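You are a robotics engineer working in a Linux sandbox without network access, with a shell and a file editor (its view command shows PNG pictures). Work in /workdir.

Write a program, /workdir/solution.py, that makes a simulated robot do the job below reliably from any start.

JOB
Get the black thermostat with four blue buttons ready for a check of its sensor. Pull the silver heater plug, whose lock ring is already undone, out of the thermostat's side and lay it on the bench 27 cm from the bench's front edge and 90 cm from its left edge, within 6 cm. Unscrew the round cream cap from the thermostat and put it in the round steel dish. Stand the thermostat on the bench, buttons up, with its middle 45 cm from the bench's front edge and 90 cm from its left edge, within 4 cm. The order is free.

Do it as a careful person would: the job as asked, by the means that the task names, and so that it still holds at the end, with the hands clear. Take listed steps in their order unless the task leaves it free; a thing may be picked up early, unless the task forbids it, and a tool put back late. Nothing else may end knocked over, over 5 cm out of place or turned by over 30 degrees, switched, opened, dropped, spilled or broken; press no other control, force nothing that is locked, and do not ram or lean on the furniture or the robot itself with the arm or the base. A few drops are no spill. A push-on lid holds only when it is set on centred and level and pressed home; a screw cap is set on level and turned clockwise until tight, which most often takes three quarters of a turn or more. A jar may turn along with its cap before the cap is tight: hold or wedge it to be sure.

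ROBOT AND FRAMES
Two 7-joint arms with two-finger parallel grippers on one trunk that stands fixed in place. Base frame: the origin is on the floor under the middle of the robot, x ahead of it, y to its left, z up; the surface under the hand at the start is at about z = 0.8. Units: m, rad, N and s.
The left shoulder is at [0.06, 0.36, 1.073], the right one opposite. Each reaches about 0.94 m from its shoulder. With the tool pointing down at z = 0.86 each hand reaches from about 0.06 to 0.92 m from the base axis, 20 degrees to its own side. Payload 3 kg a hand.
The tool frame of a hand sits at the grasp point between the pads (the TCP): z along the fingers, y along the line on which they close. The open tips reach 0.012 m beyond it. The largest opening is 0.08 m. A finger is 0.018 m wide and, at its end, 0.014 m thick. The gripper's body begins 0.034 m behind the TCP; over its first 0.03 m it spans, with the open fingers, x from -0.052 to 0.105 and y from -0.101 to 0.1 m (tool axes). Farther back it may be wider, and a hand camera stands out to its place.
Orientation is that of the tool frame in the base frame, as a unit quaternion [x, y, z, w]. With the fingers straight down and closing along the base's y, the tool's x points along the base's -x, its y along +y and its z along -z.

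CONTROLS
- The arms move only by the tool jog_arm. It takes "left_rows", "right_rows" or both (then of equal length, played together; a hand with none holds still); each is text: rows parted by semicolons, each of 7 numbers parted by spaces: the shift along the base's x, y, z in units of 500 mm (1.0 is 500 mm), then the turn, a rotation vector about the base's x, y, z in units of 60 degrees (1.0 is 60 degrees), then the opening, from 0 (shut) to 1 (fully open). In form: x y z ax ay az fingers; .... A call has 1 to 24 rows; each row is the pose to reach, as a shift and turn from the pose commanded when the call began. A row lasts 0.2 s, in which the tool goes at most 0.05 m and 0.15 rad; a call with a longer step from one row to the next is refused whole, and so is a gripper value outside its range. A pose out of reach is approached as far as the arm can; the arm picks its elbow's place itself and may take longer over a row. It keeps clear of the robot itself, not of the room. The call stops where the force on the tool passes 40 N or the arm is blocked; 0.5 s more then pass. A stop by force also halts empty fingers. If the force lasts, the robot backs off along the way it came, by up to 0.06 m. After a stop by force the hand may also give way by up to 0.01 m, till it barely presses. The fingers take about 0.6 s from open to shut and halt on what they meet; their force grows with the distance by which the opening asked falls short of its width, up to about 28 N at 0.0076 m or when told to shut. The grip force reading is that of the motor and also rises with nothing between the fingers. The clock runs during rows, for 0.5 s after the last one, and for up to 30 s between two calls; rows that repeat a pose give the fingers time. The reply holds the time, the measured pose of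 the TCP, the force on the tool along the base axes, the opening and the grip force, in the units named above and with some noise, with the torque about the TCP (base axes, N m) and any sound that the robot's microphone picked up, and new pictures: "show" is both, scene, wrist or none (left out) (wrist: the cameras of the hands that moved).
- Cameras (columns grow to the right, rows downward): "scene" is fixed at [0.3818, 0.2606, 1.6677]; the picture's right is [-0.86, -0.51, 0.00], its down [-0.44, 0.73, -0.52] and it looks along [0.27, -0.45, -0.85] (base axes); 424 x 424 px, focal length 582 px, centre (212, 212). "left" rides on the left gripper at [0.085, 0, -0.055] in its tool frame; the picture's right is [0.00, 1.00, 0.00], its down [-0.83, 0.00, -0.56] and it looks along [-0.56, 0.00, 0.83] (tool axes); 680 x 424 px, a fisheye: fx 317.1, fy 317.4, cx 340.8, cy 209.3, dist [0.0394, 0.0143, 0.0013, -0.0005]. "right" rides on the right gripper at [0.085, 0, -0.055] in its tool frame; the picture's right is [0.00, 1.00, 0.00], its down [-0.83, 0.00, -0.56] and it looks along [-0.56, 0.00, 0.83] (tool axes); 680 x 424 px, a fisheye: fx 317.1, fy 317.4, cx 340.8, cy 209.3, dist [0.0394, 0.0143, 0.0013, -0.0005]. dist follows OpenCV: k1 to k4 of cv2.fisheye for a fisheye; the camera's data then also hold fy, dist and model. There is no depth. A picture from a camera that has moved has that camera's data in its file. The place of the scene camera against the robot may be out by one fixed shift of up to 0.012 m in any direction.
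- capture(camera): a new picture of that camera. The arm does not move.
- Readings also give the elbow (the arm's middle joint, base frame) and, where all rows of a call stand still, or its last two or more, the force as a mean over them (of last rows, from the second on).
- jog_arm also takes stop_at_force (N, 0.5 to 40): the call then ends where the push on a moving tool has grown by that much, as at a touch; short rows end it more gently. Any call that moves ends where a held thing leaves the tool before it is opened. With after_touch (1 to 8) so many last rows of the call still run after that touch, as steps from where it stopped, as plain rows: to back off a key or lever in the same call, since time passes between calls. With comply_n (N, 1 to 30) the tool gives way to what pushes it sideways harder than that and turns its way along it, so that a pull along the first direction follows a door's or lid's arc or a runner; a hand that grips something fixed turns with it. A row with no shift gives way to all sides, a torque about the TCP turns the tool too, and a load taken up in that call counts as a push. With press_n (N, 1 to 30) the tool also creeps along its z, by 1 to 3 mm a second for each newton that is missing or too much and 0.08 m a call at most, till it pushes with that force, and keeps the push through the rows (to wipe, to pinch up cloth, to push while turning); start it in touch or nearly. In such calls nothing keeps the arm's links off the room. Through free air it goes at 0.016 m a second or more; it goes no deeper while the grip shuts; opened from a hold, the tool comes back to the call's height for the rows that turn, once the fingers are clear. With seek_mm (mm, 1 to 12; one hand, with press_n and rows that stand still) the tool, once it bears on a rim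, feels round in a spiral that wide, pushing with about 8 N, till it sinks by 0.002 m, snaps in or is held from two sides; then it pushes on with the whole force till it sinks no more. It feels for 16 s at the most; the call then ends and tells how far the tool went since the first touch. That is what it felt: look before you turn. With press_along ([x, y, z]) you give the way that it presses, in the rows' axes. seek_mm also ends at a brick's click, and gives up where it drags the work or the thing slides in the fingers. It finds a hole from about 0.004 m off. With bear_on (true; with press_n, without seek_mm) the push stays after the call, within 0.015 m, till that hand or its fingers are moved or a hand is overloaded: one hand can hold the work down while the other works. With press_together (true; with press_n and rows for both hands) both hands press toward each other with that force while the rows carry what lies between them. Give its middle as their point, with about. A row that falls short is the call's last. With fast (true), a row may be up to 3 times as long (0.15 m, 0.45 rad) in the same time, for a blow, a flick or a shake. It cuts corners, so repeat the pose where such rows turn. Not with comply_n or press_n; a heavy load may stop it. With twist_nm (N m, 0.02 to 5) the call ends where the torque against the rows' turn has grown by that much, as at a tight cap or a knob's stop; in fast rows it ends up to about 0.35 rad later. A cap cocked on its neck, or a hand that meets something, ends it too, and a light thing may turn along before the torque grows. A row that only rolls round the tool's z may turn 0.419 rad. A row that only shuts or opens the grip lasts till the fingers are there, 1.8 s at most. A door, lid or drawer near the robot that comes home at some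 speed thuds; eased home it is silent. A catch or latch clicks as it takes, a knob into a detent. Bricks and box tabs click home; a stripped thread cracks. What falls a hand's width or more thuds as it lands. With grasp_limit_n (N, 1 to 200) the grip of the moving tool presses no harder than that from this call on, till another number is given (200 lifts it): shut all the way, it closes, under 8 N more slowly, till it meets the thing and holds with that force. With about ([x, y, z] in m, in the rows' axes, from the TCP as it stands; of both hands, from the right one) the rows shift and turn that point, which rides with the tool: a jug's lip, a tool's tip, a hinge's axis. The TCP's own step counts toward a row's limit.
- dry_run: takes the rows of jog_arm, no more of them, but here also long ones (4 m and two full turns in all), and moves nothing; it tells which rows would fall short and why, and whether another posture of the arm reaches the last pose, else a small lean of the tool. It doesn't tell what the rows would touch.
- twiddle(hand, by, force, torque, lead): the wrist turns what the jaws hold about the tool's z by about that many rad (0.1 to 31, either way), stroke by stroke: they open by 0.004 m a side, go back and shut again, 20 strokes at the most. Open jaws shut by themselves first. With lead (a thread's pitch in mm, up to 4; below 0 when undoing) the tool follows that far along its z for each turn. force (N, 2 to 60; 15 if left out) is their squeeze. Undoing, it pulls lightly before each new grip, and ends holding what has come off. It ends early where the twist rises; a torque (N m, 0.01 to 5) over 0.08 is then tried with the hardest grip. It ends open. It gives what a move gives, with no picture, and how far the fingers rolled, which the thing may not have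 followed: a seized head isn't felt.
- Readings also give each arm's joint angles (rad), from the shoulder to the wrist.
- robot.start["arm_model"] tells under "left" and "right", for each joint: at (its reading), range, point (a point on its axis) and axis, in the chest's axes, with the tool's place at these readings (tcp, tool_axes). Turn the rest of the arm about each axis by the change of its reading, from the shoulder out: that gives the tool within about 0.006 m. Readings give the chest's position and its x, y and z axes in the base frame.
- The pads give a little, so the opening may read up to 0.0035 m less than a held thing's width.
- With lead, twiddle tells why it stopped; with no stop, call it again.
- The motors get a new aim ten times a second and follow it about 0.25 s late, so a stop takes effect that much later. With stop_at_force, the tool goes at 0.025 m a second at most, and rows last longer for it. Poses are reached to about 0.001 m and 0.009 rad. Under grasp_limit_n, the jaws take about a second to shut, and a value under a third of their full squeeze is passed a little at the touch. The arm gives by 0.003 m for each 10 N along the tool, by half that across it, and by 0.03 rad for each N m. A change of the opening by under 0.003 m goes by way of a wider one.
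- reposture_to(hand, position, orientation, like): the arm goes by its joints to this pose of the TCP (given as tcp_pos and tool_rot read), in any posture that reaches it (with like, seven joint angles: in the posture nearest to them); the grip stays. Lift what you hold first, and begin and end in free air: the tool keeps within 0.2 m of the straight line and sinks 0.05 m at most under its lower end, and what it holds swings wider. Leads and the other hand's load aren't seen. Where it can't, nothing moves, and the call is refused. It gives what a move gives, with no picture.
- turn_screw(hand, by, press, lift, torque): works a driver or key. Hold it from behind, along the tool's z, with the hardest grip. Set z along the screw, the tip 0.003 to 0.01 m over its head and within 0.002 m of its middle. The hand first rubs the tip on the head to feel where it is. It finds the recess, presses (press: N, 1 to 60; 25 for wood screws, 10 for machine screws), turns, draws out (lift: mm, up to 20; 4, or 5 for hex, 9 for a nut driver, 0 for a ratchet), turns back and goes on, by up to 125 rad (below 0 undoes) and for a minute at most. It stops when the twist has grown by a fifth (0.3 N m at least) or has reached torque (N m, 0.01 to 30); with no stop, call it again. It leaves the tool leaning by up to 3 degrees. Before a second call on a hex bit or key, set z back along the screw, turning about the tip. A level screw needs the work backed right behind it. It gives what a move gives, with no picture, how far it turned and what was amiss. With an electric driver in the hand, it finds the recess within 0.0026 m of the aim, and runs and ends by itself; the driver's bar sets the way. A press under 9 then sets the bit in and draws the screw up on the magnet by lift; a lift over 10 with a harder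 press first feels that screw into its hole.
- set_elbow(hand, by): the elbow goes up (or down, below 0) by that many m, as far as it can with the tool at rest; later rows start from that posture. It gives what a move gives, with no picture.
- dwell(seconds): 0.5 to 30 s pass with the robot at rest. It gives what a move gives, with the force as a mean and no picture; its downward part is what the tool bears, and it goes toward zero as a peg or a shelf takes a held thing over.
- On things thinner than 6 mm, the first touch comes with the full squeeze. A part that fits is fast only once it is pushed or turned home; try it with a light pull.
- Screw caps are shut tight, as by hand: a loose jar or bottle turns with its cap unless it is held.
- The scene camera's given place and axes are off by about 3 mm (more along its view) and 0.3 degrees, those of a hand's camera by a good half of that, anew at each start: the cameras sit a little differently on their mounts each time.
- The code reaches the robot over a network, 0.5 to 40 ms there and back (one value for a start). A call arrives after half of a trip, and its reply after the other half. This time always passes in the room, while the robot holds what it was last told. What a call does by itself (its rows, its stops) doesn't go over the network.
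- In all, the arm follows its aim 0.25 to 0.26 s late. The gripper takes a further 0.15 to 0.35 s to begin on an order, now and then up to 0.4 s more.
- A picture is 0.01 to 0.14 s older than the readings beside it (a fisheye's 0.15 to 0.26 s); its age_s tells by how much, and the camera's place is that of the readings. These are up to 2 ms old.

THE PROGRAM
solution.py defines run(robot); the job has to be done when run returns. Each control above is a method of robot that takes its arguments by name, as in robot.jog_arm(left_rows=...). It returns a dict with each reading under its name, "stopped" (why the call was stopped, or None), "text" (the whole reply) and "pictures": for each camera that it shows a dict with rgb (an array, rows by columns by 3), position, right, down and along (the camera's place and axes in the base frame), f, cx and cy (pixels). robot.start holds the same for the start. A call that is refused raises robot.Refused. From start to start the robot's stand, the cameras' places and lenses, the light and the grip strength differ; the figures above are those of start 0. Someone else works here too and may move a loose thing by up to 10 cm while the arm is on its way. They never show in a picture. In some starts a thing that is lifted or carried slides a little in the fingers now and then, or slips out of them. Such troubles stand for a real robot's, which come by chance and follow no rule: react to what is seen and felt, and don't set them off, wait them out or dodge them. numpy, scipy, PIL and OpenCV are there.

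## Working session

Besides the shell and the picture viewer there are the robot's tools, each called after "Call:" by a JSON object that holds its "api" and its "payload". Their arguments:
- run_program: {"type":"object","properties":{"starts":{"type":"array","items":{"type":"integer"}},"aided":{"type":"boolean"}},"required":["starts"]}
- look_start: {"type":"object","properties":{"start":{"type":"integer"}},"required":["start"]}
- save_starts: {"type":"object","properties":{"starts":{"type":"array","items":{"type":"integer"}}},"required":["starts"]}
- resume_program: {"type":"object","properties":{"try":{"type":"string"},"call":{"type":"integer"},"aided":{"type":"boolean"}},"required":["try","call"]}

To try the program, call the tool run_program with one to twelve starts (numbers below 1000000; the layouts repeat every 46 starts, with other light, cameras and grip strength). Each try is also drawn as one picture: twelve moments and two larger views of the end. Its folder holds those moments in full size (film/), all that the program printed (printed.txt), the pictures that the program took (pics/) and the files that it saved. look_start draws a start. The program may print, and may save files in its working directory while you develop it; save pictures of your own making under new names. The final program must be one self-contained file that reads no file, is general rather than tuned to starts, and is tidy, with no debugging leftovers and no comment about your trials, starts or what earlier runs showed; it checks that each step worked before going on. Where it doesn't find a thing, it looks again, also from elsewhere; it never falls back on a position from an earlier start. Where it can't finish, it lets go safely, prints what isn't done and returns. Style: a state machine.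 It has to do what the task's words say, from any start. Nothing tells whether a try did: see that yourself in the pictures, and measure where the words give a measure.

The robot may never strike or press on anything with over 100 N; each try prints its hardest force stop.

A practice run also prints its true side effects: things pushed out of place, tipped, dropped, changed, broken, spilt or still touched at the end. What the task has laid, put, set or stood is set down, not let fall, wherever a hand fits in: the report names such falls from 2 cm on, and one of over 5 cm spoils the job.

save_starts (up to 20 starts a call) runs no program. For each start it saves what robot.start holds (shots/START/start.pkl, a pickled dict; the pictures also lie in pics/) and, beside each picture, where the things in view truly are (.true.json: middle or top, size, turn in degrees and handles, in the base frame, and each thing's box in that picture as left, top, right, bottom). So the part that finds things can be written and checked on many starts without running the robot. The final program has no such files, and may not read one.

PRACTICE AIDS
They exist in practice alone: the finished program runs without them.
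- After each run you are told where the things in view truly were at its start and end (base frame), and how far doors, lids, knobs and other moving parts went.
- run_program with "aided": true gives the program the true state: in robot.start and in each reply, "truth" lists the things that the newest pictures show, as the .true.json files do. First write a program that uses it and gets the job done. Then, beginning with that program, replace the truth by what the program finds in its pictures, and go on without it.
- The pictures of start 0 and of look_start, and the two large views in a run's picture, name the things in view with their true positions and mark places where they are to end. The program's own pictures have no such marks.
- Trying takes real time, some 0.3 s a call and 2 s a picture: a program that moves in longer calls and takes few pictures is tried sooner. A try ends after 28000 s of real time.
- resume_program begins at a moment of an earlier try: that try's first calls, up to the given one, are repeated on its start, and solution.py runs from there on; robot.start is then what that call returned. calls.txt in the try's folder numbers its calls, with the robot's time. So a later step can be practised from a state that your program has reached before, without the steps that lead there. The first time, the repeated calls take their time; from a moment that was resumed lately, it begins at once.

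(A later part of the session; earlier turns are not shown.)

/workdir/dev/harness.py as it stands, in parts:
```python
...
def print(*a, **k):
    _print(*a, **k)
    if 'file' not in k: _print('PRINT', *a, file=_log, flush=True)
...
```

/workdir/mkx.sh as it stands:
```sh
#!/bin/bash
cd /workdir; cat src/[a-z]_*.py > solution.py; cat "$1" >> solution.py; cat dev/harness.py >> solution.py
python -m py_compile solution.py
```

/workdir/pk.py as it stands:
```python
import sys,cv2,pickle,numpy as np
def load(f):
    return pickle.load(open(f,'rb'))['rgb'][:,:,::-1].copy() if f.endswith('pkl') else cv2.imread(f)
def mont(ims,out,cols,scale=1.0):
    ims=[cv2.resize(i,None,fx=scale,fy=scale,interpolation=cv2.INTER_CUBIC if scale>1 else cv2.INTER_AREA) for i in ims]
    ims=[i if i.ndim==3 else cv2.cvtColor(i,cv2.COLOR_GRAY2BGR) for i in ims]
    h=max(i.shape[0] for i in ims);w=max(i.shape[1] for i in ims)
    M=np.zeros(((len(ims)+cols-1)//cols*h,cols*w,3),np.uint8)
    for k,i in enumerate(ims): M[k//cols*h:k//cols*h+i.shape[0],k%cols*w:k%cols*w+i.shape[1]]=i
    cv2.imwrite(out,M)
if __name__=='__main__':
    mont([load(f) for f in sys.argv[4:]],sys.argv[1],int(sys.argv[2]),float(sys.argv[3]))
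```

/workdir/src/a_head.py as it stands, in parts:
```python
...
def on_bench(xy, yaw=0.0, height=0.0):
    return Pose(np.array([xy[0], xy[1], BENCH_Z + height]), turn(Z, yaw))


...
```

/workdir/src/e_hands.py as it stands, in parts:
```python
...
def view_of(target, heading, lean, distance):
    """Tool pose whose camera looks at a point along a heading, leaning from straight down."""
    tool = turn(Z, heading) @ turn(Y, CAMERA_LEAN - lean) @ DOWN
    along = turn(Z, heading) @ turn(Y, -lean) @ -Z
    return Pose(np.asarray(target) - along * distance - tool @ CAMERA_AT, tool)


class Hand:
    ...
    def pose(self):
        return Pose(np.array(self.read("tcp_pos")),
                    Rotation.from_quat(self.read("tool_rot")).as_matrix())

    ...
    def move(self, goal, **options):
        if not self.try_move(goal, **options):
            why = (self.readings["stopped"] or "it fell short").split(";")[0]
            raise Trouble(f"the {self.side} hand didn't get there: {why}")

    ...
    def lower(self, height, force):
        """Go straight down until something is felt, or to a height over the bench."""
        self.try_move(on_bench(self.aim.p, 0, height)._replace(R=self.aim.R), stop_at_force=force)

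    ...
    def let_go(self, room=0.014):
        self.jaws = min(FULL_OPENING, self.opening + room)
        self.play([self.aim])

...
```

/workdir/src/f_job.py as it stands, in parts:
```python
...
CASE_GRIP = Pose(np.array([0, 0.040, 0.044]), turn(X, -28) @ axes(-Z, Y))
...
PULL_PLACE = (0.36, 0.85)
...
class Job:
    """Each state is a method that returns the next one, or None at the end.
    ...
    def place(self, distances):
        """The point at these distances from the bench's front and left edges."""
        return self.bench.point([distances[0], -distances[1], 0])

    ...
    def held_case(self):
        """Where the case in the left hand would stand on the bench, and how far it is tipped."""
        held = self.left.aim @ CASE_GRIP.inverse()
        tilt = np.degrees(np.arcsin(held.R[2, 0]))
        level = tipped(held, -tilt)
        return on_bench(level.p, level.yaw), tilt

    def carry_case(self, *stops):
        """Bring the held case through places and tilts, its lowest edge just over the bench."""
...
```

Call:
{"api": "run_program", "payload": {"starts": [110,111,112,113,114,115,116,117,118,119], "aided": false}}

```text
start 110: the program ran to its end; ended at 221 s after 143 calls; force stops 0; side effects: none; picture: runs/057_start110/film.png
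truly, at the start (base frame, m): heater plug middle [0.764, -0.013, 0.832], turned 104.0 degrees; sensor housing middle [0.812, 0.051, 0.829], slid to 0.0 (shut 0.0, open 0.0); thermostat middle [0.77, 0.05, 0.828], turned -90.0 degrees; nut middle [0.548, 0.268, 0.818], turned -70.0 degrees; nut middle [0.558, 0.236, 0.818], turned -40.0 degrees; nut middle [0.522, 0.242, 0.818], turned -90.0 degrees; steel parts dish middle [0.54, 0.25, 0.821], turned -90.0 degrees; fan lock ring middle [0.715, -0.225, 0.808], turned to 360.0 degrees (shut 0.0, open 360.0); fan plug middle [0.716, -0.236, 0.807], turned 11.0 degrees; heater lock ring middle [0.764, -0.002, 0.832], turned to 360.0 degrees (shut 0.0, open 360.0); heater lead middle [0.745, 0.122, 0.805]; warming plate middle [0.815, 0.41, 0.808], turned -90.0 degrees; supply lead middle [0.829, -0.009, 0.807]; sensor cap middle [0.825, 0.051, 0.829], turned -90.0 degrees; capacitor middle [0.9, 0.265, 0.807], turned -60.0 degrees; unit button middle [0.965, -0.12, 0.858], slid to -0.0 (shut 0.0, open 0.002)
truly, at the end (base frame, m): heater plug middle [0.684, 0.004, 0.808], turned 180.0 degrees; sensor housing middle [0.897, 0.011, 0.829], slid to 0.0 (shut 0.0, open 0.0); thermostat middle [0.858, -0.003, 0.828], turned -70.0 degrees; work bench top [0.8, 0.05, 0.8], turned -90.0 degrees; cross screwdriver middle [0.72, 0.65, 0.815], turned -78.0 degrees; fan plug middle [0.716, -0.236, 0.807], turned 11.0 degrees; fan lock ring middle [0.715, -0.225, 0.808], turned to 360.0 degrees (shut 0.0, open 360.0); sensor cap middle [0.51, 0.275, 0.822], turned -64.0 degrees; nut middle [0.545, 0.269, 0.818], turned -67.0 degrees
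truly, parts that move: sensor housing slides from 0 (shut) to 0 (open) mm: 0 at the start, 0 to 0 on the way, 0 at the end; fan lock ring turns from 0 (shut) to 360 (open) degrees: 360 at the start, 360 to 360 on the way, 360 at the end; heater lock ring turns from 0 (shut) to 360 (open) degrees: 360 at the start, 359.8 to 360 on the way, 359.8 at the end; unit button slides from 0 (shut) to 2 (open) mm: -0 at the start, -0 to -0 on the way, -0 at the end; socket switch turns from -12 (shut) to 12 (open) degrees: 12 at the start, 12 to 12 on the way, 12 at the end; power button slides from 0 (shut) to 1 (open) mm: -0 at the start, -0 to -0 on the way, -0 at the end; down arrow button slides from 0 (shut) to 1 (open) mm: -0 at the start, -0 to -0 on the way, -0 at the end; settings button slides from 0 (shut) to 1 (open) mm: -0 at the start, -0 to -0 on the way, -0 at the end
Done: the cap is in the dish; the plug and the thermostat are at their places.

start 111: the program ran to its end; ended at 387 s after 267 calls; force stops 0; side effects: none; picture: runs/057_start111/film.png
truly, at the start (base frame, m): heater plug middle [0.714, -0.013, 0.832], turned 104.0 degrees; sensor housing middle [0.762, 0.051, 0.829], slid to 0.0 (shut 0.0, open 0.0); thermostat middle [0.72, 0.05, 0.828], turned -90.0 degrees; nut middle [0.498, 0.268, 0.818], turned -70.0 degrees; nut middle [0.508, 0.236, 0.818], turned -40.0 degrees; steel parts dish middle [0.49, 0.25, 0.821], turned -90.0 degrees; fan lock ring middle [0.665, -0.225, 0.808], turned to 360.0 degrees (shut 0.0, open 360.0); fan plug middle [0.666, -0.236, 0.807], turned 11.0 degrees; nut middle [0.472, 0.242, 0.818], turned -90.0 degrees; warming plate middle [0.765, 0.41, 0.808], turned -90.0 degrees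; heater lead middle [0.695, 0.122, 0.805]; capacitor middle [0.85, 0.265, 0.807], turned -60.0 degrees; terminal block middle [0.87, 0.295, 0.805], turned -78.0 degrees; heater lock ring middle [0.714, -0.002, 0.832], turned to 360.0 degrees (shut 0.0, open 360.0); sensor cap middle [0.775, 0.051, 0.829], turned -90.0 degrees; cross screwdriver middle [0.67, 0.65, 0.815], turned -78.0 degrees
truly, at the end (base frame, m): heater plug middle [0.636, 0.005, 0.808], turned 179.0 degrees; sensor housing middle [0.848, 0.012, 0.829], slid to 0.0 (shut 0.0, open 0.0); thermostat middle [0.809, -0.003, 0.828], turned -70.0 degrees; work bench top [0.75, 0.05, 0.8], turned -90.0 degrees; cross screwdriver middle [0.67, 0.65, 0.815], turned -78.0 degrees; fan plug middle [0.666, -0.236, 0.807], turned 11.0 degrees; fan lock ring middle [0.665, -0.225, 0.808], turned to 360.0 degrees (shut 0.0, open 360.0); sensor cap middle [0.463, 0.283, 0.822], turned 157.0 degrees; nut middle [0.497, 0.271, 0.818], turned -75.0 degrees; steel parts dish middle [0.487, 0.254, 0.821], turned -95.0 degrees; nut middle [0.468, 0.247, 0.818], turned -95.0 degrees
truly, parts that move: sensor housing slides from 0 (shut) to 0 (open) mm: 0 at the start, 0 to 0 on the way, 0 at the end; fan lock ring turns from 0 (shut) to 360 (open) degrees: 360 at the start, 360 to 360 on the way, 360 at the end; heater lock ring turns from 0 (shut) to 360 (open) degrees: 360 at the start, 360 to 360 on the way, 360 at the end; unit button slides from 0 (shut) to 2 (open) mm: -0 at the start, -0 to -0 on the way, -0 at the end; power button slides from 0 (shut) to 1 (open) mm: -0 at the start, -0 to -0 on the way, -0 at the end; down arrow button slides from 0 (shut) to 1 (open) mm: -0 at the start, -0 to -0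 on the way, -0 at the end; settings button slides from 0 (shut) to 1 (open) mm: -0 at the start, -0 to -0 on the way, -0 at the end; up arrow button slides from 0 (shut) to 1 (open) mm: -0 at the start, -0 to -0 on the way, -0 at the end
unscrew: the right hand didn't get there: it fell short
recover: the thermostat didn't come along
check_cap: the cap isn't to be seen in the dish or on the bench
put_cap: the right hand didn't get there: stopped in row 8 (right hand): the held thing left the tool
put_cap: the right hand didn't get there: stopped in row 12 (right hand): the held thing left the tool
put_cap: the cap clings to a finger
Done: the cap is in the dish; the plug and the thermostat are at their places.

start 112: the program ran to its end; ended at 246 s after 157 calls; force stops 0; side effects: none; picture: runs/057_start112/film.png
truly, at the start (base frame, m): heater plug middle [0.664, -0.013, 0.832], turned 104.0 degrees; sensor housing middle [0.712, 0.051, 0.829], slid to 0.0 (shut 0.0, open 0.0); thermostat middle [0.67, 0.05, 0.828], turned -90.0 degrees; fan plug middle [0.616, -0.236, 0.807], turned 11.0 degrees; fan lock ring middle [0.615, -0.225, 0.808], turned to 360.0 degrees (shut 0.0, open 360.0); nut middle [0.458, 0.236, 0.818], turned -40.0 degrees; nut middle [0.448, 0.268, 0.818], turned -70.0 degrees; nut middle [0.422, 0.242, 0.818], turned -90.0 degrees; steel parts dish middle [0.44, 0.25, 0.821], turned -90.0 degrees; fan lead middle [0.732, -0.432, 0.802]; fan rotor middle [0.864, -0.349, 0.856], turned to -0.0 degrees (shut 0.0, open 360.0); cooling fan middle [0.865, -0.35, 0.851], turned -140.0 degrees; washer middle [0.976, -0.284, 1.013], turned -7.0 degrees; heater lead middle [0.645, 0.122, 0.805]; wing nut middle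 [0.976, -0.381, 1.021], turned -7.0 degrees; nut middle [0.976, -0.187, 1.016], turned -7.0 degrees
truly, at the end (base frame, m): heater plug middle [0.583, 0.01, 0.807], turned 166.0 degrees; sensor housing middle [0.797, 0.012, 0.829], slid to 0.0 (shut 0.0, open 0.0); thermostat middle [0.758, -0.002, 0.828], turned -70.0 degrees; work bench top [0.7, 0.05, 0.8], turned -90.0 degrees; cross screwdriver middle [0.62, 0.65, 0.815], turned -78.0 degrees; fan plug middle [0.616, -0.236, 0.807], turned 11.0 degrees; fan lock ring middle [0.615, -0.225, 0.808], turned to 360.0 degrees (shut 0.0, open 360.0); sensor cap middle [0.416, 0.274, 0.822], turned -71.0 degrees; fan lead middle [0.732, -0.432, 0.802]; nut middle [0.449, 0.268, 0.818], turned -70.0 degrees; pencil middle [0.68, -0.562, 0.804], turned -4.0 degrees; warming plate middle [0.715, 0.41, 0.808], turned -90.0 degrees
truly, parts that move: sensor housing slides from 0 (shut) to 0 (open) mm: 0 at the start, 0 to 0 on the way, 0 at the end; fan lock ring turns from 0 (shut) to 360 (open) degrees: 360 at the start, 360 to 360 on the way, 360 at the end; fan rotor turns from 0 (shut) to 360 (open) degrees: -0 at the start, -0 to -0 on the way, -0 at the end; heater lock ring turns from 0 (shut) to 360 (open) degrees: 360 at the start, 360 to 360 on the way, 360 at the end; unit button slides from 0 (shut) to 2 (open) mm: -0 at the start, -0 to -0 on the way, -0 at the end; down arrow button slides from 0 (shut) to 1 (open) mm: -0 at the start, -0 to -0 on the way, -0 at the end; power button slides from 0 (shut) to 1 (open) mm: -0 at the start, -0 to -0 on the way, -0 at the end; up arrow button slides from 0 (shut) to 1 (open) mm: -0 at the start, -0 to -0 on the way, -0 at the end
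present_cap: the thermostat has turned in the fingers
Done: the cap is in the dish; the plug and the thermostat are at their places.

start 113: the program ran to its end; ended at 215 s after 139 calls; force stops 0; side effects: none; picture: runs/057_start113/film.png
truly, at the start (base frame, m): heater plug middle [0.714, -0.063, 0.832], turned 104.0 degrees; sensor housing middle [0.762, 0.001, 0.829], slid to 0.0 (shut 0.0, open 0.0); thermostat middle [0.72, 0.0, 0.828], turned -90.0 degrees; fan lock ring middle [0.665, -0.275, 0.808], turned to 360.0 degrees (shut 0.0, open 360.0); fan plug middle [0.666, -0.286, 0.807], turned 11.0 degrees; heater lock ring middle [0.714, -0.052, 0.832], turned to 360.0 degrees (shut 0.0, open 360.0); nut middle [0.498, 0.218, 0.818], turned -70.0 degrees; nut middle [0.508, 0.186, 0.818], turned -40.0 degrees; steel parts dish middle [0.49, 0.2, 0.821], turned -90.0 degrees; nut middle [0.472, 0.192, 0.818], turned -90.0 degrees; supply lead middle [0.779, -0.059, 0.807]; warming plate middle [0.765, 0.36, 0.808], turned -90.0 degrees; unit button middle [0.915, -0.17, 0.858], slid to -0.0 (shut 0.0, open 0.002); sensor cap middle [0.775, 0.001, 0.829], turned -90.0 degrees; room thermometer middle [0.921, -0.171, 0.829], turned -102.0 degrees; fan lead middle [0.782, -0.482, 0.802]
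truly, at the end (base frame, m): heater plug middle [0.636, -0.046, 0.807], turned 163.0 degrees; sensor housing middle [0.848, -0.037, 0.829], slid to 0.0 (shut 0.0, open 0.0); thermostat middle [0.809, -0.052, 0.828], turned -70.0 degrees; work bench top [0.75, 0.0, 0.8], turned -90.0 degrees; cross screwdriver middle [0.67, 0.6, 0.815], turned -78.0 degrees; fan plug middle [0.666, -0.286, 0.807], turned 11.0 degrees; fan lock ring middle [0.665, -0.275, 0.808], turned to 360.0 degrees (shut 0.0, open 360.0)
truly, parts that move: sensor housing slides from 0 (shut) to 0 (open) mm: 0 at the start, 0 to 0 on the way, 0 at the end; fan lock ring turns from 0 (shut) to 360 (open) degrees: 360 at the start, 360 to 360 on the way, 360 at the end; heater lock ring turns from 0 (shut) to 360 (open) degrees: 360 at the start, 360 to 360 on the way, 360 at the end; unit button slides from 0 (shut) to 2 (open) mm: -0 at the start, -0 to -0 on the way, -0 at the end; socket switch turns from -12 (shut) to 12 (open) degrees: 12 at the start, 12 to 12 on the way, 12 at the end; power button slides from 0 (shut) to 1 (open) mm: -0 at the start, -0 to -0 on the way, -0 at the end; down arrow button slides from 0 (shut) to 1 (open) mm: -0 at the start, -0 to -0 on the way, -0 at the end; settings button slides from 0 (shut) to 1 (open) mm: -0 at the start, -0 to -0 on the way, -0 at the end
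Done: the cap is in the dish; the plug and the thermostat are at their places.

start 114: the program ran to its end; ended at 213 s after 140 calls; force stops 0; side effects: none; picture: runs/057_start114/film.png
truly, at the start (base frame, m): heater plug middle [0.714, 0.037, 0.832], turned 104.0 degrees; sensor housing middle [0.762, 0.101, 0.829], slid to 0.0 (shut 0.0, open 0.0); thermostat middle [0.72, 0.1, 0.828], turned -90.0 degrees; fan lock ring middle [0.665, -0.175, 0.808], turned to 360.0 degrees (shut 0.0, open 360.0); fan plug middle [0.666, -0.186, 0.807], turned 11.0 degrees; nut middle [0.508, 0.286, 0.818], turned -40.0 degrees; nut middle [0.472, 0.292, 0.818], turned -90.0 degrees; nut middle [0.498, 0.318, 0.818], turned -70.0 degrees; steel parts dish middle [0.49, 0.3, 0.821], turned -90.0 degrees; heater lead middle [0.695, 0.172, 0.805]; heater lock ring middle [0.714, 0.048, 0.832], turned to 360.0 degrees (shut 0.0, open 360.0); fan lead middle [0.782, -0.382, 0.802]; sensor cap middle [0.775, 0.101, 0.829], turned -90.0 degrees; supply lead middle [0.779, 0.041, 0.807]; fan rotor middle [0.914, -0.299, 0.856], turned to -0.0 degrees (shut 0.0, open 360.0); unit button middle [0.915, -0.07, 0.858], slid to -0.0 (shut 0.0, open 0.002)
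truly, at the end (base frame, m): heater plug middle [0.635, 0.069, 0.808], turned -166.0 degrees; sensor housing middle [0.849, 0.063, 0.829], slid to 0.0 (shut 0.0, open 0.0); thermostat middle [0.811, 0.048, 0.828], turned -70.0 degrees; work bench top [0.75, 0.1, 0.8], turned -90.0 degrees; sensor cap middle [0.458, 0.328, 0.822], turned -69.0 degrees; nut middle [0.497, 0.32, 0.818], turned -76.0 degrees; steel parts dish middle [0.487, 0.303, 0.821], turned -96.0 degrees; fan plug middle [0.666, -0.186, 0.807], turned 11.0 degrees; nut middle [0.469, 0.294, 0.818], turned -100.0 degrees; fan lock ring middle [0.665, -0.175, 0.808], turned to 360.0 degrees (shut 0.0, open 360.0); nut middle [0.503, 0.287, 0.818], turned -46.0 degrees; pencil middle [0.73, -0.512, 0.804], turned -4.0 degrees
truly, parts that move: sensor housing slides from 0 (shut) to 0 (open) mm: 0 at the start, 0 to 0 on the way, 0 at the end; fan lock ring turns from 0 (shut) to 360 (open) degrees: 360 at the start, 360 to 360 on the way, 360 at the end; heater lock ring turns from 0 (shut) to 360 (open) degrees: 360 at the start, 360 to 360 on the way, 360 at the end; fan rotor turns from 0 (shut) to 360 (open) degrees: -0 at the start, -0 to -0 on the way, -0 at the end; unit button slides from 0 (shut) to 2 (open) mm: -0 at the start, -0 to -0 on the way, -0 at the end; down arrow button slides from 0 (shut) to 1 (open) mm: -0 at the start, -0 to -0 on the way, -0 at the end; power button slides from 0 (shut) to 1 (open) mm: -0 at the start, -0 to -0 on the way, -0 at the end; up arrow button slides from 0 (shut) to 1 (open) mm: -0 at the start, -0 to -0 on the way, -0 at the end
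Done: the cap is in the dish; the plug and the thermostat are at their places.

start 115: the program ran to its end; ended at 215 s after 140 calls; force stops 0; side effects: none; picture: runs/057_start115/film.png
truly, at the start (base frame, m): heater plug middle [0.764, -0.013, 0.832], turned 104.0 degrees; sensor housing middle [0.812, 0.051, 0.829], slid to 0.0 (shut 0.0, open 0.0); thermostat middle [0.77, 0.05, 0.828], turned -90.0 degrees; nut middle [0.548, 0.268, 0.818], turned -70.0 degrees; nut middle [0.522, 0.242, 0.818], turned -90.0 degrees; nut middle [0.558, 0.236, 0.818], turned -40.0 degrees; steel parts dish middle [0.54, 0.25, 0.821], turned -90.0 degrees; fan lock ring middle [0.715, -0.225, 0.808], turned to 360.0 degrees (shut 0.0, open 360.0); fan plug middle [0.716, -0.236, 0.807], turned 11.0 degrees; heater lock ring middle [0.764, -0.002, 0.832], turned to 360.0 degrees (shut 0.0, open 360.0); supply lead middle [0.829, -0.009, 0.807]; heater lead middle [0.745, 0.122, 0.805]; sensor cap middle [0.825, 0.051, 0.829], turned -90.0 degrees; warming plate middle [0.815, 0.41, 0.808], turned -90.0 degrees; fan lead middle [0.832, -0.432, 0.802]; unit button middle [0.965, -0.12, 0.858], slid to -0.0 (shut 0.0, open 0.002)
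truly, at the end (base frame, m): heater plug middle [0.689, 0.013, 0.808], turned -161.0 degrees; sensor housing middle [0.897, 0.015, 0.829], slid to 0.0 (shut 0.0, open 0.0); thermostat middle [0.859, 0.0, 0.828], turned -70.0 degrees; work bench top [0.8, 0.05, 0.8], turned -90.0 degrees; cross screwdriver middle [0.72, 0.65, 0.815], turned -78.0 degrees; fan plug middle [0.716, -0.236, 0.807], turned 11.0 degrees; fan lock ring middle [0.715, -0.225, 0.808], turned to 360.0 degrees (shut 0.0, open 360.0); sensor cap middle [0.507, 0.272, 0.822], turned -70.0 degrees; nut middle [0.545, 0.269, 0.818], turned -67.0 degrees
truly, parts that move: sensor housing slides from 0 (shut) to 0 (open) mm: 0 at the start, 0 to 0 on the way, 0 at the end; fan lock ring turns from 0 (shut) to 360 (open) degrees: 360 at the start, 360 to 360 on the way, 360 at the end; heater lock ring turns from 0 (shut) to 360 (open) degrees: 360 at the start, 360 to 360 on the way, 360 at the end; unit button slides from 0 (shut) to 2 (open) mm: -0 at the start, -0 to -0 on the way, -0 at the end; down arrow button slides from 0 (shut) to 1 (open) mm: -0 at the start, -0 to -0 on the way, -0 at the end; power button slides from 0 (shut) to 1 (open) mm: -0 at the start, -0 to -0 on the way, -0 at the end; up arrow button slides from 0 (shut) to 1 (open) mm: -0 at the start, -0 to -0 on the way, -0 at the end; settings button slides from 0 (shut) to 1 (open) mm: -0 at the start, -0 to -0 on the way, -0 at the end
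Done: the cap is in the dish; the plug and the thermostat are at their places.

start 116: the program ran to its end; ended at 259 s after 168 calls; force stops 0; side effects: none; picture: runs/057_start116/film.png
truly, at the start (base frame, m): heater plug middle [0.714, -0.013, 0.832], turned 104.0 degrees; sensor housing middle [0.762, 0.051, 0.829], slid to 0.0 (shut 0.0, open 0.0); thermostat middle [0.72, 0.05, 0.828], turned -90.0 degrees; nut middle [0.498, 0.268, 0.818], turned -70.0 degrees; nut middle [0.508, 0.236, 0.818], turned -40.0 degrees; steel parts dish middle [0.49, 0.25, 0.821], turned -90.0 degrees; nut middle [0.472, 0.242, 0.818], turned -90.0 degrees; fan lock ring middle [0.665, -0.225, 0.808], turned to 360.0 degrees (shut 0.0, open 360.0); fan plug middle [0.666, -0.236, 0.807], turned 11.0 degrees; warming plate middle [0.765, 0.41, 0.808], turned -90.0 degrees; heater lead middle [0.695, 0.122, 0.805]; capacitor middle [0.85, 0.265, 0.807], turned -60.0 degrees; terminal block middle [0.87, 0.295, 0.805], turned -78.0 degrees; sensor cap middle [0.775, 0.051, 0.829], turned -90.0 degrees; heater lock ring middle [0.714, -0.002, 0.832], turned to 360.0 degrees (shut 0.0, open 360.0)
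truly, at the end (base frame, m): heater plug middle [0.617, -0.022, 0.808], turned 163.0 degrees; sensor housing middle [0.847, 0.009, 0.829], slid to 0.0 (shut 0.0, open 0.0); thermostat middle [0.808, -0.006, 0.828], turned -70.0 degrees; work bench top [0.75, 0.05, 0.8], turned -90.0 degrees; cross screwdriver middle [0.67, 0.65, 0.815], turned -78.0 degrees; fan plug middle [0.666, -0.236, 0.807], turned 11.0 degrees; fan lock ring middle [0.665, -0.225, 0.808], turned to 360.0 degrees (shut 0.0, open 360.0); sensor cap middle [0.46, 0.276, 0.822], turned -65.0 degrees; nut middle [0.495, 0.269, 0.818], turned -67.0 degrees; steel parts dish middle [0.488, 0.251, 0.821], turned -87.0 degrees; nut middle [0.47, 0.242, 0.818], turned -87.0 degrees
truly, parts that move: sensor housing slides from 0 (shut) to 0 (open) mm: 0 at the start, 0 to 0 on the way, 0 at the end; fan lock ring turns from 0 (shut) to 360 (open) degrees: 360 at the start, 360 to 360 on the way, 360 at the end; heater lock ring turns from 0 (shut) to 360 (open) degrees: 360 at the start, 359.5 to 360 on the way, 359.5 at the end; unit button slides from 0 (shut) to 2 (open) mm: -0 at the start, -0 to -0 on the way, -0 at the end; socket switch turns from -12 (shut) to 12 (open) degrees: 12 at the start, 12 to 12 on the way, 12 at the end; power button slides from 0 (shut) to 1 (open) mm: -0 at the start, -0 to -0 on the way, -0 at the end; down arrow button slides from 0 (shut) to 1 (open) mm: -0 at the start, -0 to -0 on the way, -0 at the end; settings button slides from 0 (shut) to 1 (open) mm: -0 at the start, -0 to -0 on the way, -0 at the end
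present_cap: the thermostat has turned in the fingers
Done: the cap is in the dish; the plug and the thermostat are at their places.

start 117: the program ran to its end; ended at 217 s after 145 calls; force stops 0; side effects: none; picture: runs/057_start117/film.png
truly, at the start (base frame, m): heater plug middle [0.664, -0.013, 0.832], turned 104.0 degrees; sensor housing middle [0.712, 0.051, 0.829], slid to 0.0 (shut 0.0, open 0.0); thermostat middle [0.67, 0.05, 0.828], turned -90.0 degrees; fan lock ring middle [0.615, -0.225, 0.808], turned to 360.0 degrees (shut 0.0, open 360.0); fan plug middle [0.616, -0.236, 0.807], turned 11.0 degrees; nut middle [0.458, 0.236, 0.818], turned -40.0 degrees; nut middle [0.448, 0.268, 0.818], turned -70.0 degrees; steel parts dish middle [0.44, 0.25, 0.821], turned -90.0 degrees; heater lead middle [0.645, 0.122, 0.805]; nut middle [0.422, 0.242, 0.818], turned -90.0 degrees; heater lock ring middle [0.664, -0.002, 0.832], turned to 360.0 degrees (shut 0.0, open 360.0); warming plate middle [0.715, 0.41, 0.808], turned -90.0 degrees; capacitor middle [0.8, 0.265, 0.807], turned -60.0 degrees; sensor cap middle [0.725, 0.051, 0.829], turned -90.0 degrees; terminal block middle [0.82, 0.295, 0.805], turned -78.0 degrees; supply lead middle [0.729, -0.009, 0.807]
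truly, at the end (base frame, m): heater plug middle [0.593, 0.012, 0.807], turned -178.0 degrees; sensor housing middle [0.8, 0.013, 0.832], slid to 0.0 (shut 0.0, open 0.0); thermostat middle [0.761, -0.002, 0.83], turned -70.0 degrees; work bench top [0.7, 0.05, 0.8], turned -90.0 degrees; cross screwdriver middle [0.62, 0.65, 0.815], turned -78.0 degrees; fan plug middle [0.616, -0.236, 0.807], turned 11.0 degrees; fan lock ring middle [0.615, -0.225, 0.808], turned to 360.0 degrees (shut 0.0, open 360.0); sensor cap middle [0.415, 0.276, 0.822], turned -69.0 degrees; fan lead middle [0.732, -0.432, 0.802]; nut middle [0.448, 0.268, 0.818], turned -70.0 degrees; pencil middle [0.68, -0.562, 0.804], turned -4.0 degrees; warming plate middle [0.715, 0.41, 0.808], turned -90.0 degrees
truly, parts that move: sensor housing slides from 0 (shut) to 0 (open) mm: 0 at the start, 0 to 0 on the way, 0 at the end; fan lock ring turns from 0 (shut) to 360 (open) degrees: 360 at the start, 360 to 360 on the way, 360 at the end; heater lock ring turns from 0 (shut) to 360 (open) degrees: 360 at the start, 360 to 360 on the way, 360 at the end; unit button slides from 0 (shut) to 2 (open) mm: -0 at the start, -0 to -0 on the way, -0 at the end; power button slides from 0 (shut) to 1 (open) mm: -0 at the start, -0 to -0 on the way, -0 at the end; down arrow button slides from 0 (shut) to 1 (open) mm: -0 at the start, -0 to -0 on the way, -0 at the end; settings button slides from 0 (shut) to 1 (open) mm: -0 at the start, -0 to -0 on the way, -0 at the end; up arrow button slides from 0 (shut) to 1 (open) mm: -0 at the start, -0 to -0 on the way, -0 at the end
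Done: the cap is in the dish; the plug and the thermostat are at their places.

start 118: the program ran to its end; ended at 212 s after 139 calls; force stops 0; side effects: none; picture: runs/057_start118/film.png
truly, at the start (base frame, m): heater plug middle [0.714, -0.063, 0.832], turned 104.0 degrees; sensor housing middle [0.762, 0.001, 0.829], slid to 0.0 (shut 0.0, open 0.0); thermostat middle [0.72, 0.0, 0.828], turned -90.0 degrees; nut middle [0.508, 0.186, 0.818], turned -40.0 degrees; nut middle [0.498, 0.218, 0.818], turned -70.0 degrees; nut middle [0.472, 0.192, 0.818], turned -90.0 degrees; steel parts dish middle [0.49, 0.2, 0.821], turned -90.0 degrees; fan lock ring middle [0.665, -0.275, 0.808], turned to 360.0 degrees (shut 0.0, open 360.0); fan plug middle [0.666, -0.286, 0.807], turned 11.0 degrees; heater lock ring middle [0.714, -0.052, 0.832], turned to 360.0 degrees (shut 0.0, open 360.0); heater lead middle [0.695, 0.072, 0.805]; sensor cap middle [0.775, 0.001, 0.829], turned -90.0 degrees; supply lead middle [0.779, -0.059, 0.807]; warming plate middle [0.765, 0.36, 0.808], turned -90.0 degrees; capacitor middle [0.85, 0.215, 0.807], turned -60.0 degrees; terminal block middle [0.87, 0.245, 0.805], turned -78.0 degrees
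truly, at the end (base frame, m): heater plug middle [0.634, -0.051, 0.807], turned 161.0 degrees; sensor housing middle [0.848, -0.04, 0.829], slid to 0.0 (shut 0.0, open 0.0); thermostat middle [0.809, -0.055, 0.828], turned -70.0 degrees; work bench top [0.75, 0.0, 0.8], turned -90.0 degrees; cross screwdriver middle [0.67, 0.6, 0.815], turned -78.0 degrees; fan plug middle [0.666, -0.286, 0.807], turned 11.0 degrees; fan lock ring middle [0.665, -0.275, 0.808], turned to 360.0 degrees (shut 0.0, open 360.0)
truly, parts that move: sensor housing slides from 0 (shut) to 0 (open) mm: 0 at the start, 0 to 0 on the way, 0 at the end; fan lock ring turns from 0 (shut) to 360 (open) degrees: 360 at the start, 360 to 360 on the way, 360 at the end; heater lock ring turns from 0 (shut) to 360 (open) degrees: 360 at the start, 358.9 to 360 on the way, 358.9 at the end; unit button slides from 0 (shut) to 2 (open) mm: -0 at the start, -0 to -0 on the way, -0 at the end; down arrow button slides from 0 (shut) to 1 (open) mm: -0 at the start, -0 to -0 on the way, -0 at the end; power button slides from 0 (shut) to 1 (open) mm: -0 at the start, -0 to -0 on the way, -0 at the end; up arrow button slides from 0 (shut) to 1 (open) mm: -0 at the start, -0 to -0 on the way, -0 at the end; settings button slides from 0 (shut) to 1 (open) mm: -0 at the start, -0 to -0 on the way, -0 at the end
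Done: the cap is in the dish; the plug and the thermostat are at their places.

start 119: the program ran to its end; ended at 219 s after 142 calls; force stops 0; side effects: none; picture: runs/057_start119/film.png
truly, at the start (base frame, m): heater plug middle [0.714, 0.037, 0.832], turned 104.0 degrees; sensor housing middle [0.762, 0.101, 0.829], slid to 0.0 (shut 0.0, open 0.0); thermostat middle [0.72, 0.1, 0.828], turned -90.0 degrees; nut middle [0.508, 0.286, 0.818], turned -40.0 degrees; nut middle [0.498, 0.318, 0.818], turned -70.0 degrees; fan lock ring middle [0.665, -0.175, 0.808], turned to 360.0 degrees (shut 0.0, open 360.0); fan plug middle [0.666, -0.186, 0.807], turned 11.0 degrees; steel parts dish middle [0.49, 0.3, 0.821], turned -90.0 degrees; nut middle [0.472, 0.292, 0.818], turned -90.0 degrees; heater lead middle [0.695, 0.172, 0.805]; heater lock ring middle [0.714, 0.048, 0.832], turned to 360.0 degrees (shut 0.0, open 360.0); sensor cap middle [0.775, 0.101, 0.829], turned -90.0 degrees; capacitor middle [0.85, 0.315, 0.807], turned -60.0 degrees; warming plate middle [0.765, 0.46, 0.808], turned -90.0 degrees; supply lead middle [0.779, 0.041, 0.807]; unit button middle [0.915, -0.07, 0.858], slid to -0.0 (shut 0.0, open 0.002)
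truly, at the end (base frame, m): heater plug middle [0.639, 0.056, 0.808], turned 177.0 degrees; sensor housing middle [0.847, 0.062, 0.829], slid to 0.0 (shut 0.0, open 0.0); thermostat middle [0.808, 0.048, 0.828], turned -71.0 degrees; work bench top [0.75, 0.1, 0.8], turned -90.0 degrees; sensor cap middle [0.457, 0.324, 0.822], turned -66.0 degrees; cross screwdriver middle [0.67, 0.7, 0.815], turned -78.0 degrees; nut middle [0.492, 0.319, 0.818], turned -64.0 degrees; fan plug middle [0.666, -0.186, 0.807], turned 11.0 degrees; fan lock ring middle [0.665, -0.175, 0.808], turned to 360.0 degrees (shut 0.0, open 360.0); steel parts dish middle [0.485, 0.301, 0.821], turned -84.0 degrees; nut middle [0.468, 0.291, 0.818], turned -84.0 degrees; nut middle [0.505, 0.289, 0.818], turned -34.0 degrees; pencil middle [0.73, -0.512, 0.804], turned -4.0 degrees
truly, parts that move: sensor housing slides from 0 (shut) to 0 (open) mm: 0 at the start, 0 to 0 on the way, 0 at the end; fan lock ring turns from 0 (shut) to 360 (open) degrees: 360 at the start, 360 to 360 on the way, 360 at the end; heater lock ring turns from 0 (shut) to 360 (open) degrees: 360 at the start, 360 to 360 on the way, 360 at the end; unit button slides from 0 (shut) to 2 (open) mm: -0 at the start, -0 to -0 on the way, -0 at the end; socket switch turns from -12 (shut) to 12 (open) degrees: 12 at the start, 12 to 12 on the way, 12 at the end; down arrow button slides from 0 (shut) to 1 (open) mm: -0 at the start, -0 to -0 on the way, -0 at the end; power button slides from 0 (shut) to 1 (open) mm: -0 at the start, -0 to -0 on the way, -0 at the end; up arrow button slides from 0 (shut) to 1 (open) mm: -0 at the start, -0 to -0 on the way, -0 at the end
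Done: the cap is in the dish; the plug and the thermostat are at their places.
```

View /workdir/runs/057_start111/film.png

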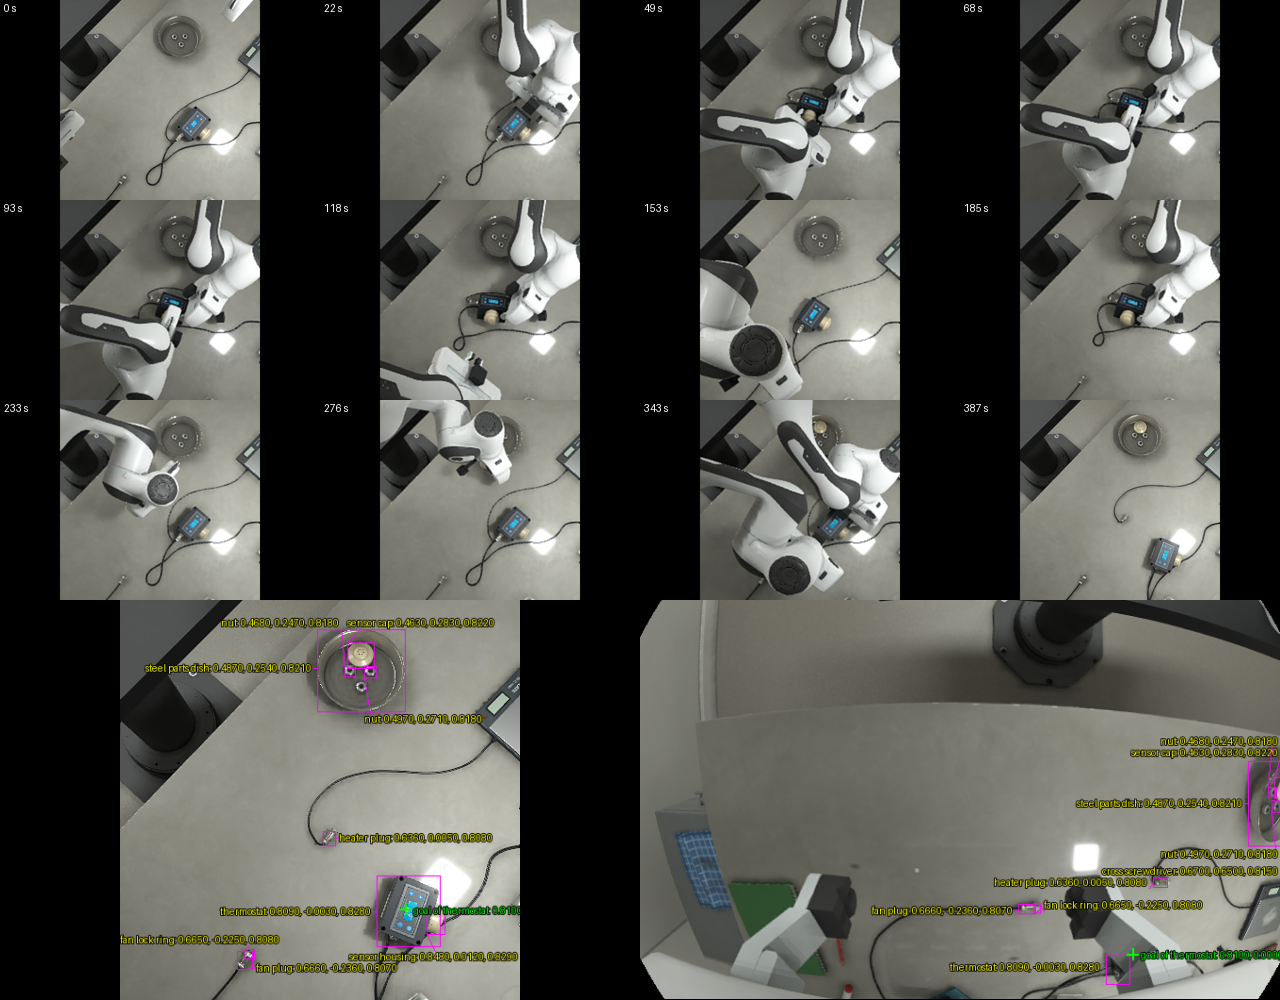

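```bash
cd /workdir && cp solution.py keep_run057.py; python - <<'E'
import glob,cv2
from pk import mont
for s in (111,117):
    L=[l.split() for l in open(f'runs/057_start{s}/calls.txt') if l[0].isdigit()]
    t=[0]+[float(l[1]) for l in L]
    print(s,' '.join(f"{l[0]}:{t[k+1]-t[k]:.1f}{'' if l[3]=='jog_arm' else l[3][0]}" for k,l in enumerate(L) if k>14))
    print(' '.join(f.split('/')[-1][:-4] for f in sorted(glob.glob(f'runs/057_start{s}/pics/*.png'))))
ims=[cv2.imread(f) for f in sorted(glob.glob('runs/057_start117/pics/*.png'))[-7:]]
mont([ims[k] for k in (0,1,2,3,4,6)],'v/b.png',2,1.0)
E
```

```text
111 16:0.0c 17:1.2 18:2.0 19:0.9 20:1.6 21:4.6 22:2.1 23:3.4 24:1.5 25:0.0c 26:2.1 27:0.0c 28:1.1 29:1.5 30:1.7 31:3.5 32:1.1 33:1.6 34:1.6 35:2.7 36:1.9 37:1.5 38:1.8 39:2.0 40:1.3 41:1.5 42:1.7 43:1.9 44:1.4 45:1.5 46:1.7 47:1.9 48:1.2 49:1.5 50:1.6 51:2.7 52:1.7 53:1.5 54:1.7 55:1.9 56:0.9 57:1.6 58:1.6 59:1.9 60:1.2 61:1.5 62:1.7 63:1.9 64:3.7 65:1.2 66:1.1 67:1.1 68:1.2 69:1.1 70:1.2 71:1.1 72:1.2 73:1.0 74:1.1 75:0.9 76:3.4 77:4.8 78:1.0 79:1.1 80:1.1 81:1.0 82:3.4 83:0.0d 84:3.4 85:0.0c 86:0.2d 87:2.8 88:0.0c 89:0.2d 90:4.0 91:0.0c 92:0.2d 93:2.7 94:0.1c 95:0.2d 96:2.1 97:0.1c 98:0.2d 99:2.7 100:0.1c 101:0.2d 102:3.9 103:0.0c 104:0.3d 105:2.7 106:0.0c 107:2.2 108:0.7 109:0.0c 110:0.2d 111:4.3 112:0.1c 113:3.9 114:0.0c 115:2.1 116:0.0c 117:1.4 118:0.9 119:1.9 120:0.9 121:1.7 122:4.7 123:2.2 124:3.3 125:1.5 126:0.1c 127:2.0 128:0.1c 129:1.2 130:1.6 131:0.9 132:2.5 133:1.9 134:4.5 135:1.1 136:2.7 137:1.2 138:1.1 139:1.1 140:1.2 141:5.0 142:2.2 143:0.7 144:1.5 145:1.4 146:1.0 147:3.5 148:0.7 149:0.0d 150:2.1 151:1.1 152:1.3 153:0.7 154:2.8 155:0.7 156:0.0d 157:3.4 158:0.0c 159:0.3d 160:0.9 161:1.3 162:0.1c 163:1.2 164:0.9 165:1.4 166:1.7 167:0.8 168:0.9 169:0.0d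 170:2.9 171:1.0 172:1.1 173:0.8 174:3.2 175:0.8 176:0.0d 177:4.0 178:0.0c 179:0.2d 180:1.4 181:1.8 182:0.0c 183:1.3 184:0.9 185:1.4 186:1.7 187:0.7 188:1.0 189:0.0d 190:4.7 191:0.1c 192:0.2d 193:1.7 194:0.0c 195:1.1 196:1.2 197:1.2 198:1.5 199:0.7 200:1.9 201:0.8 202:0.7 203:0.0d 204:1.8 205:0.0c 206:0.2d 207:1.8 208:0.0c 209:1.0 210:1.0 211:0.7 212:1.3 213:1.1 214:5.4 215:0.8 216:3.8 217:0.9 218:0.0d 219:4.1 220:0.1c 221:1.3 222:4.2 223:0.0c 224:0.2d 225:4.3 226:0.0c 227:3.9 228:0.1c 229:2.0 230:0.1c 231:1.3 232:1.9 233:1.0 234:0.9 235:1.1 236:3.6 237:1.5 238:0.9 239:2.0 240:0.9 241:0.9 242:1.4 243:2.7 244:1.2 245:1.9 246:1.1 247:1.0 248:1.2 249:1.1 250:0.9 251:2.6 252:2.5 253:0.7 254:0.9 255:1.9 256:1.7 257:3.7 258:0.1d 259:3.3 260:0.0c 261:0.1d 262:2.8 263:0.0c 264:1.5 265:3.0 266:0.0c 267:0.9
000_left 000_right 000_scene 003_left 006_left 008_left 009_scene 014_left 016_left 019_left 030_right 033_right 105_right 108_right 112_right 115_right 118_right 122_right 125_right 128_right 132_scene 135_left 137_left 140_left 151_right 153_right 187_right 192_right 209_right 213_right 223_right 226_right 238_right 241_right 254_right 257_scene 260_left 262_left 264_left 296_right 300_right 303_scene
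117 16:0.0c 17:1.2 18:1.0 19:1.9 20:1.6 21:4.7 22:2.1 23:3.4 24:1.7 25:0.0c 26:2.1 27:0.0c 28:1.1 29:1.5 30:0.9 31:0.9 32:1.6 33:3.6 34:1.1 35:1.5 36:0.9 37:1.6 38:1.9 39:1.1 40:1.6 41:0.9 42:1.6 43:1.9 44:0.9 45:1.5 46:1.7 47:1.9 48:1.1 49:1.7 50:1.6 51:1.9 52:1.1 53:1.5 54:1.7 55:1.9 56:1.1 57:1.5 58:1.6 59:1.9 60:1.2 61:1.5 62:1.6 63:1.9 64:1.5 65:1.6 66:1.6 67:1.9 68:3.7 69:1.1 70:2.6 71:1.1 72:1.1 73:1.1 74:1.1 75:5.0 76:1.5 77:1.0 78:0.9 79:1.1 80:0.9 81:3.3 82:0.8 83:0.0d 84:3.7 85:0.0c 86:0.2d 87:1.7 88:0.1c 89:1.0 90:0.9 91:1.3 92:1.1 93:1.1 94:0.7 95:4.3 96:0.9 97:0.0d 98:4.1 99:0.0c 100:1.3 101:3.7 102:0.1c 103:0.1d 104:4.1 105:0.1c 106:3.8 107:0.0c 108:2.1 109:0.0c 110:1.2 111:0.9 112:2.0 113:1.4 114:3.5 115:1.5 116:2.0 117:0.9 118:0.9 119:0.9 120:1.1 121:2.7 122:1.2 123:1.9 124:1.1 125:1.0 126:1.1 127:1.1 128:0.9 129:2.5 130:2.4 131:1.0 132:1.1 133:1.1 134:0.9 135:3.6 136:0.0d 137:3.3 138:0.0c 139:0.1d 140:2.7 141:0.0c 142:1.4 143:3.0 144:0.0c 145:0.8
000_left 000_right 000_scene 003_left 006_left 008_left 009_scene 014_left 016_left 019_left 031_right 033_right 105_right 108_right 121_right 125_scene 128_left 130_left 133_left 166_right 169_right 172_scene
```

View /workdir/v/b.png

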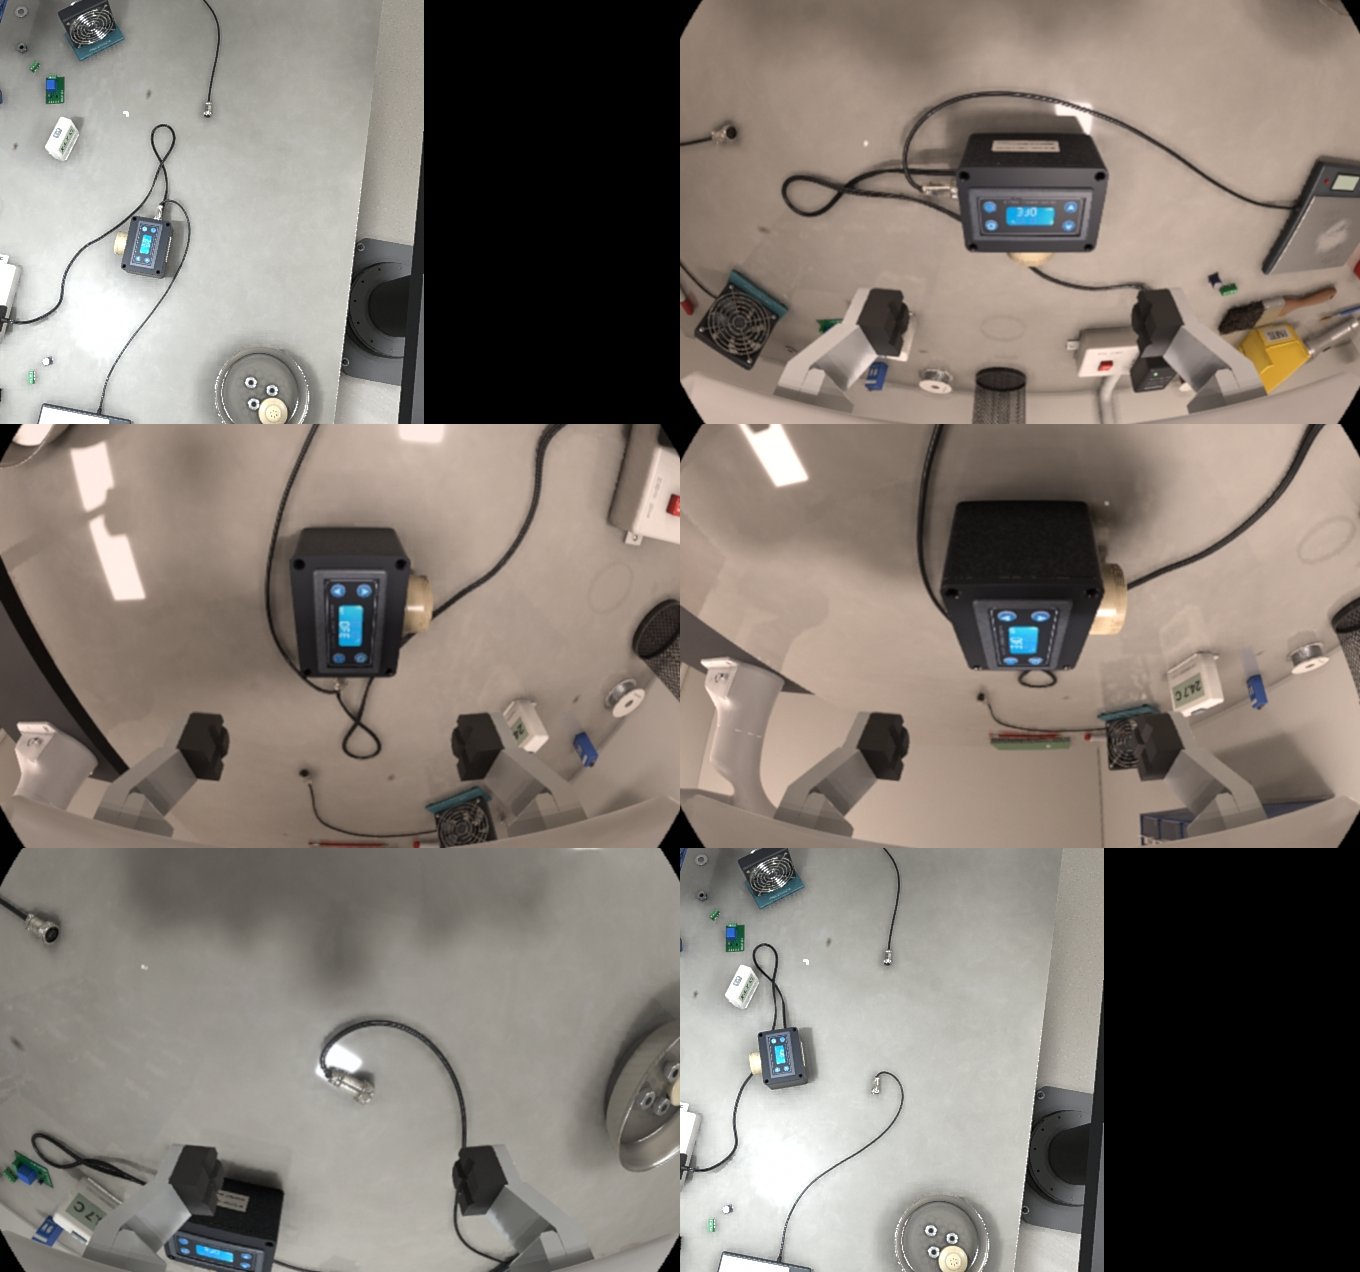

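```bash
cd /workdir && cat > dev/x8.py <<'E'
def run(robot):
    j = Job(robot); j.bench = on_bench((0.31, 0.90), 0); L = j.left
    j.case_width = L.opening
    def snap(tag):
        r = robot.capture(camera="right"); cv2.imwrite(f"r_{tag}.png", r["pictures"]["right"]["rgb"][:, :, ::-1])
        t = robot.truth["thermostat"]
        print(tag, t["centre"], t["yaw"], t["tilt"], L.pose.p, L.force)
    j.right.move(view_of(on_bench((0.64, 0.02)).p, 130, 62, 0.25))
    snap("0")
    case, tilt = j.held_case()
    square = on_bench(case.p, 0)
    j.carry_case((case, 19), (square, 19)); snap("1")
    L.move(L.aim, settle=8); snap("2")
    j.carry_case((square, 0)); snap("3")
    j.carry_case((on_bench(j.place(PULL_PLACE), 0), 0)); snap("4")
    L.lower(CASE_GRIP.p[2] - 0.002, 5); L.let_go(); snap("5")
E
./mkx.sh dev/x8.py
```

```text
(no output)
```

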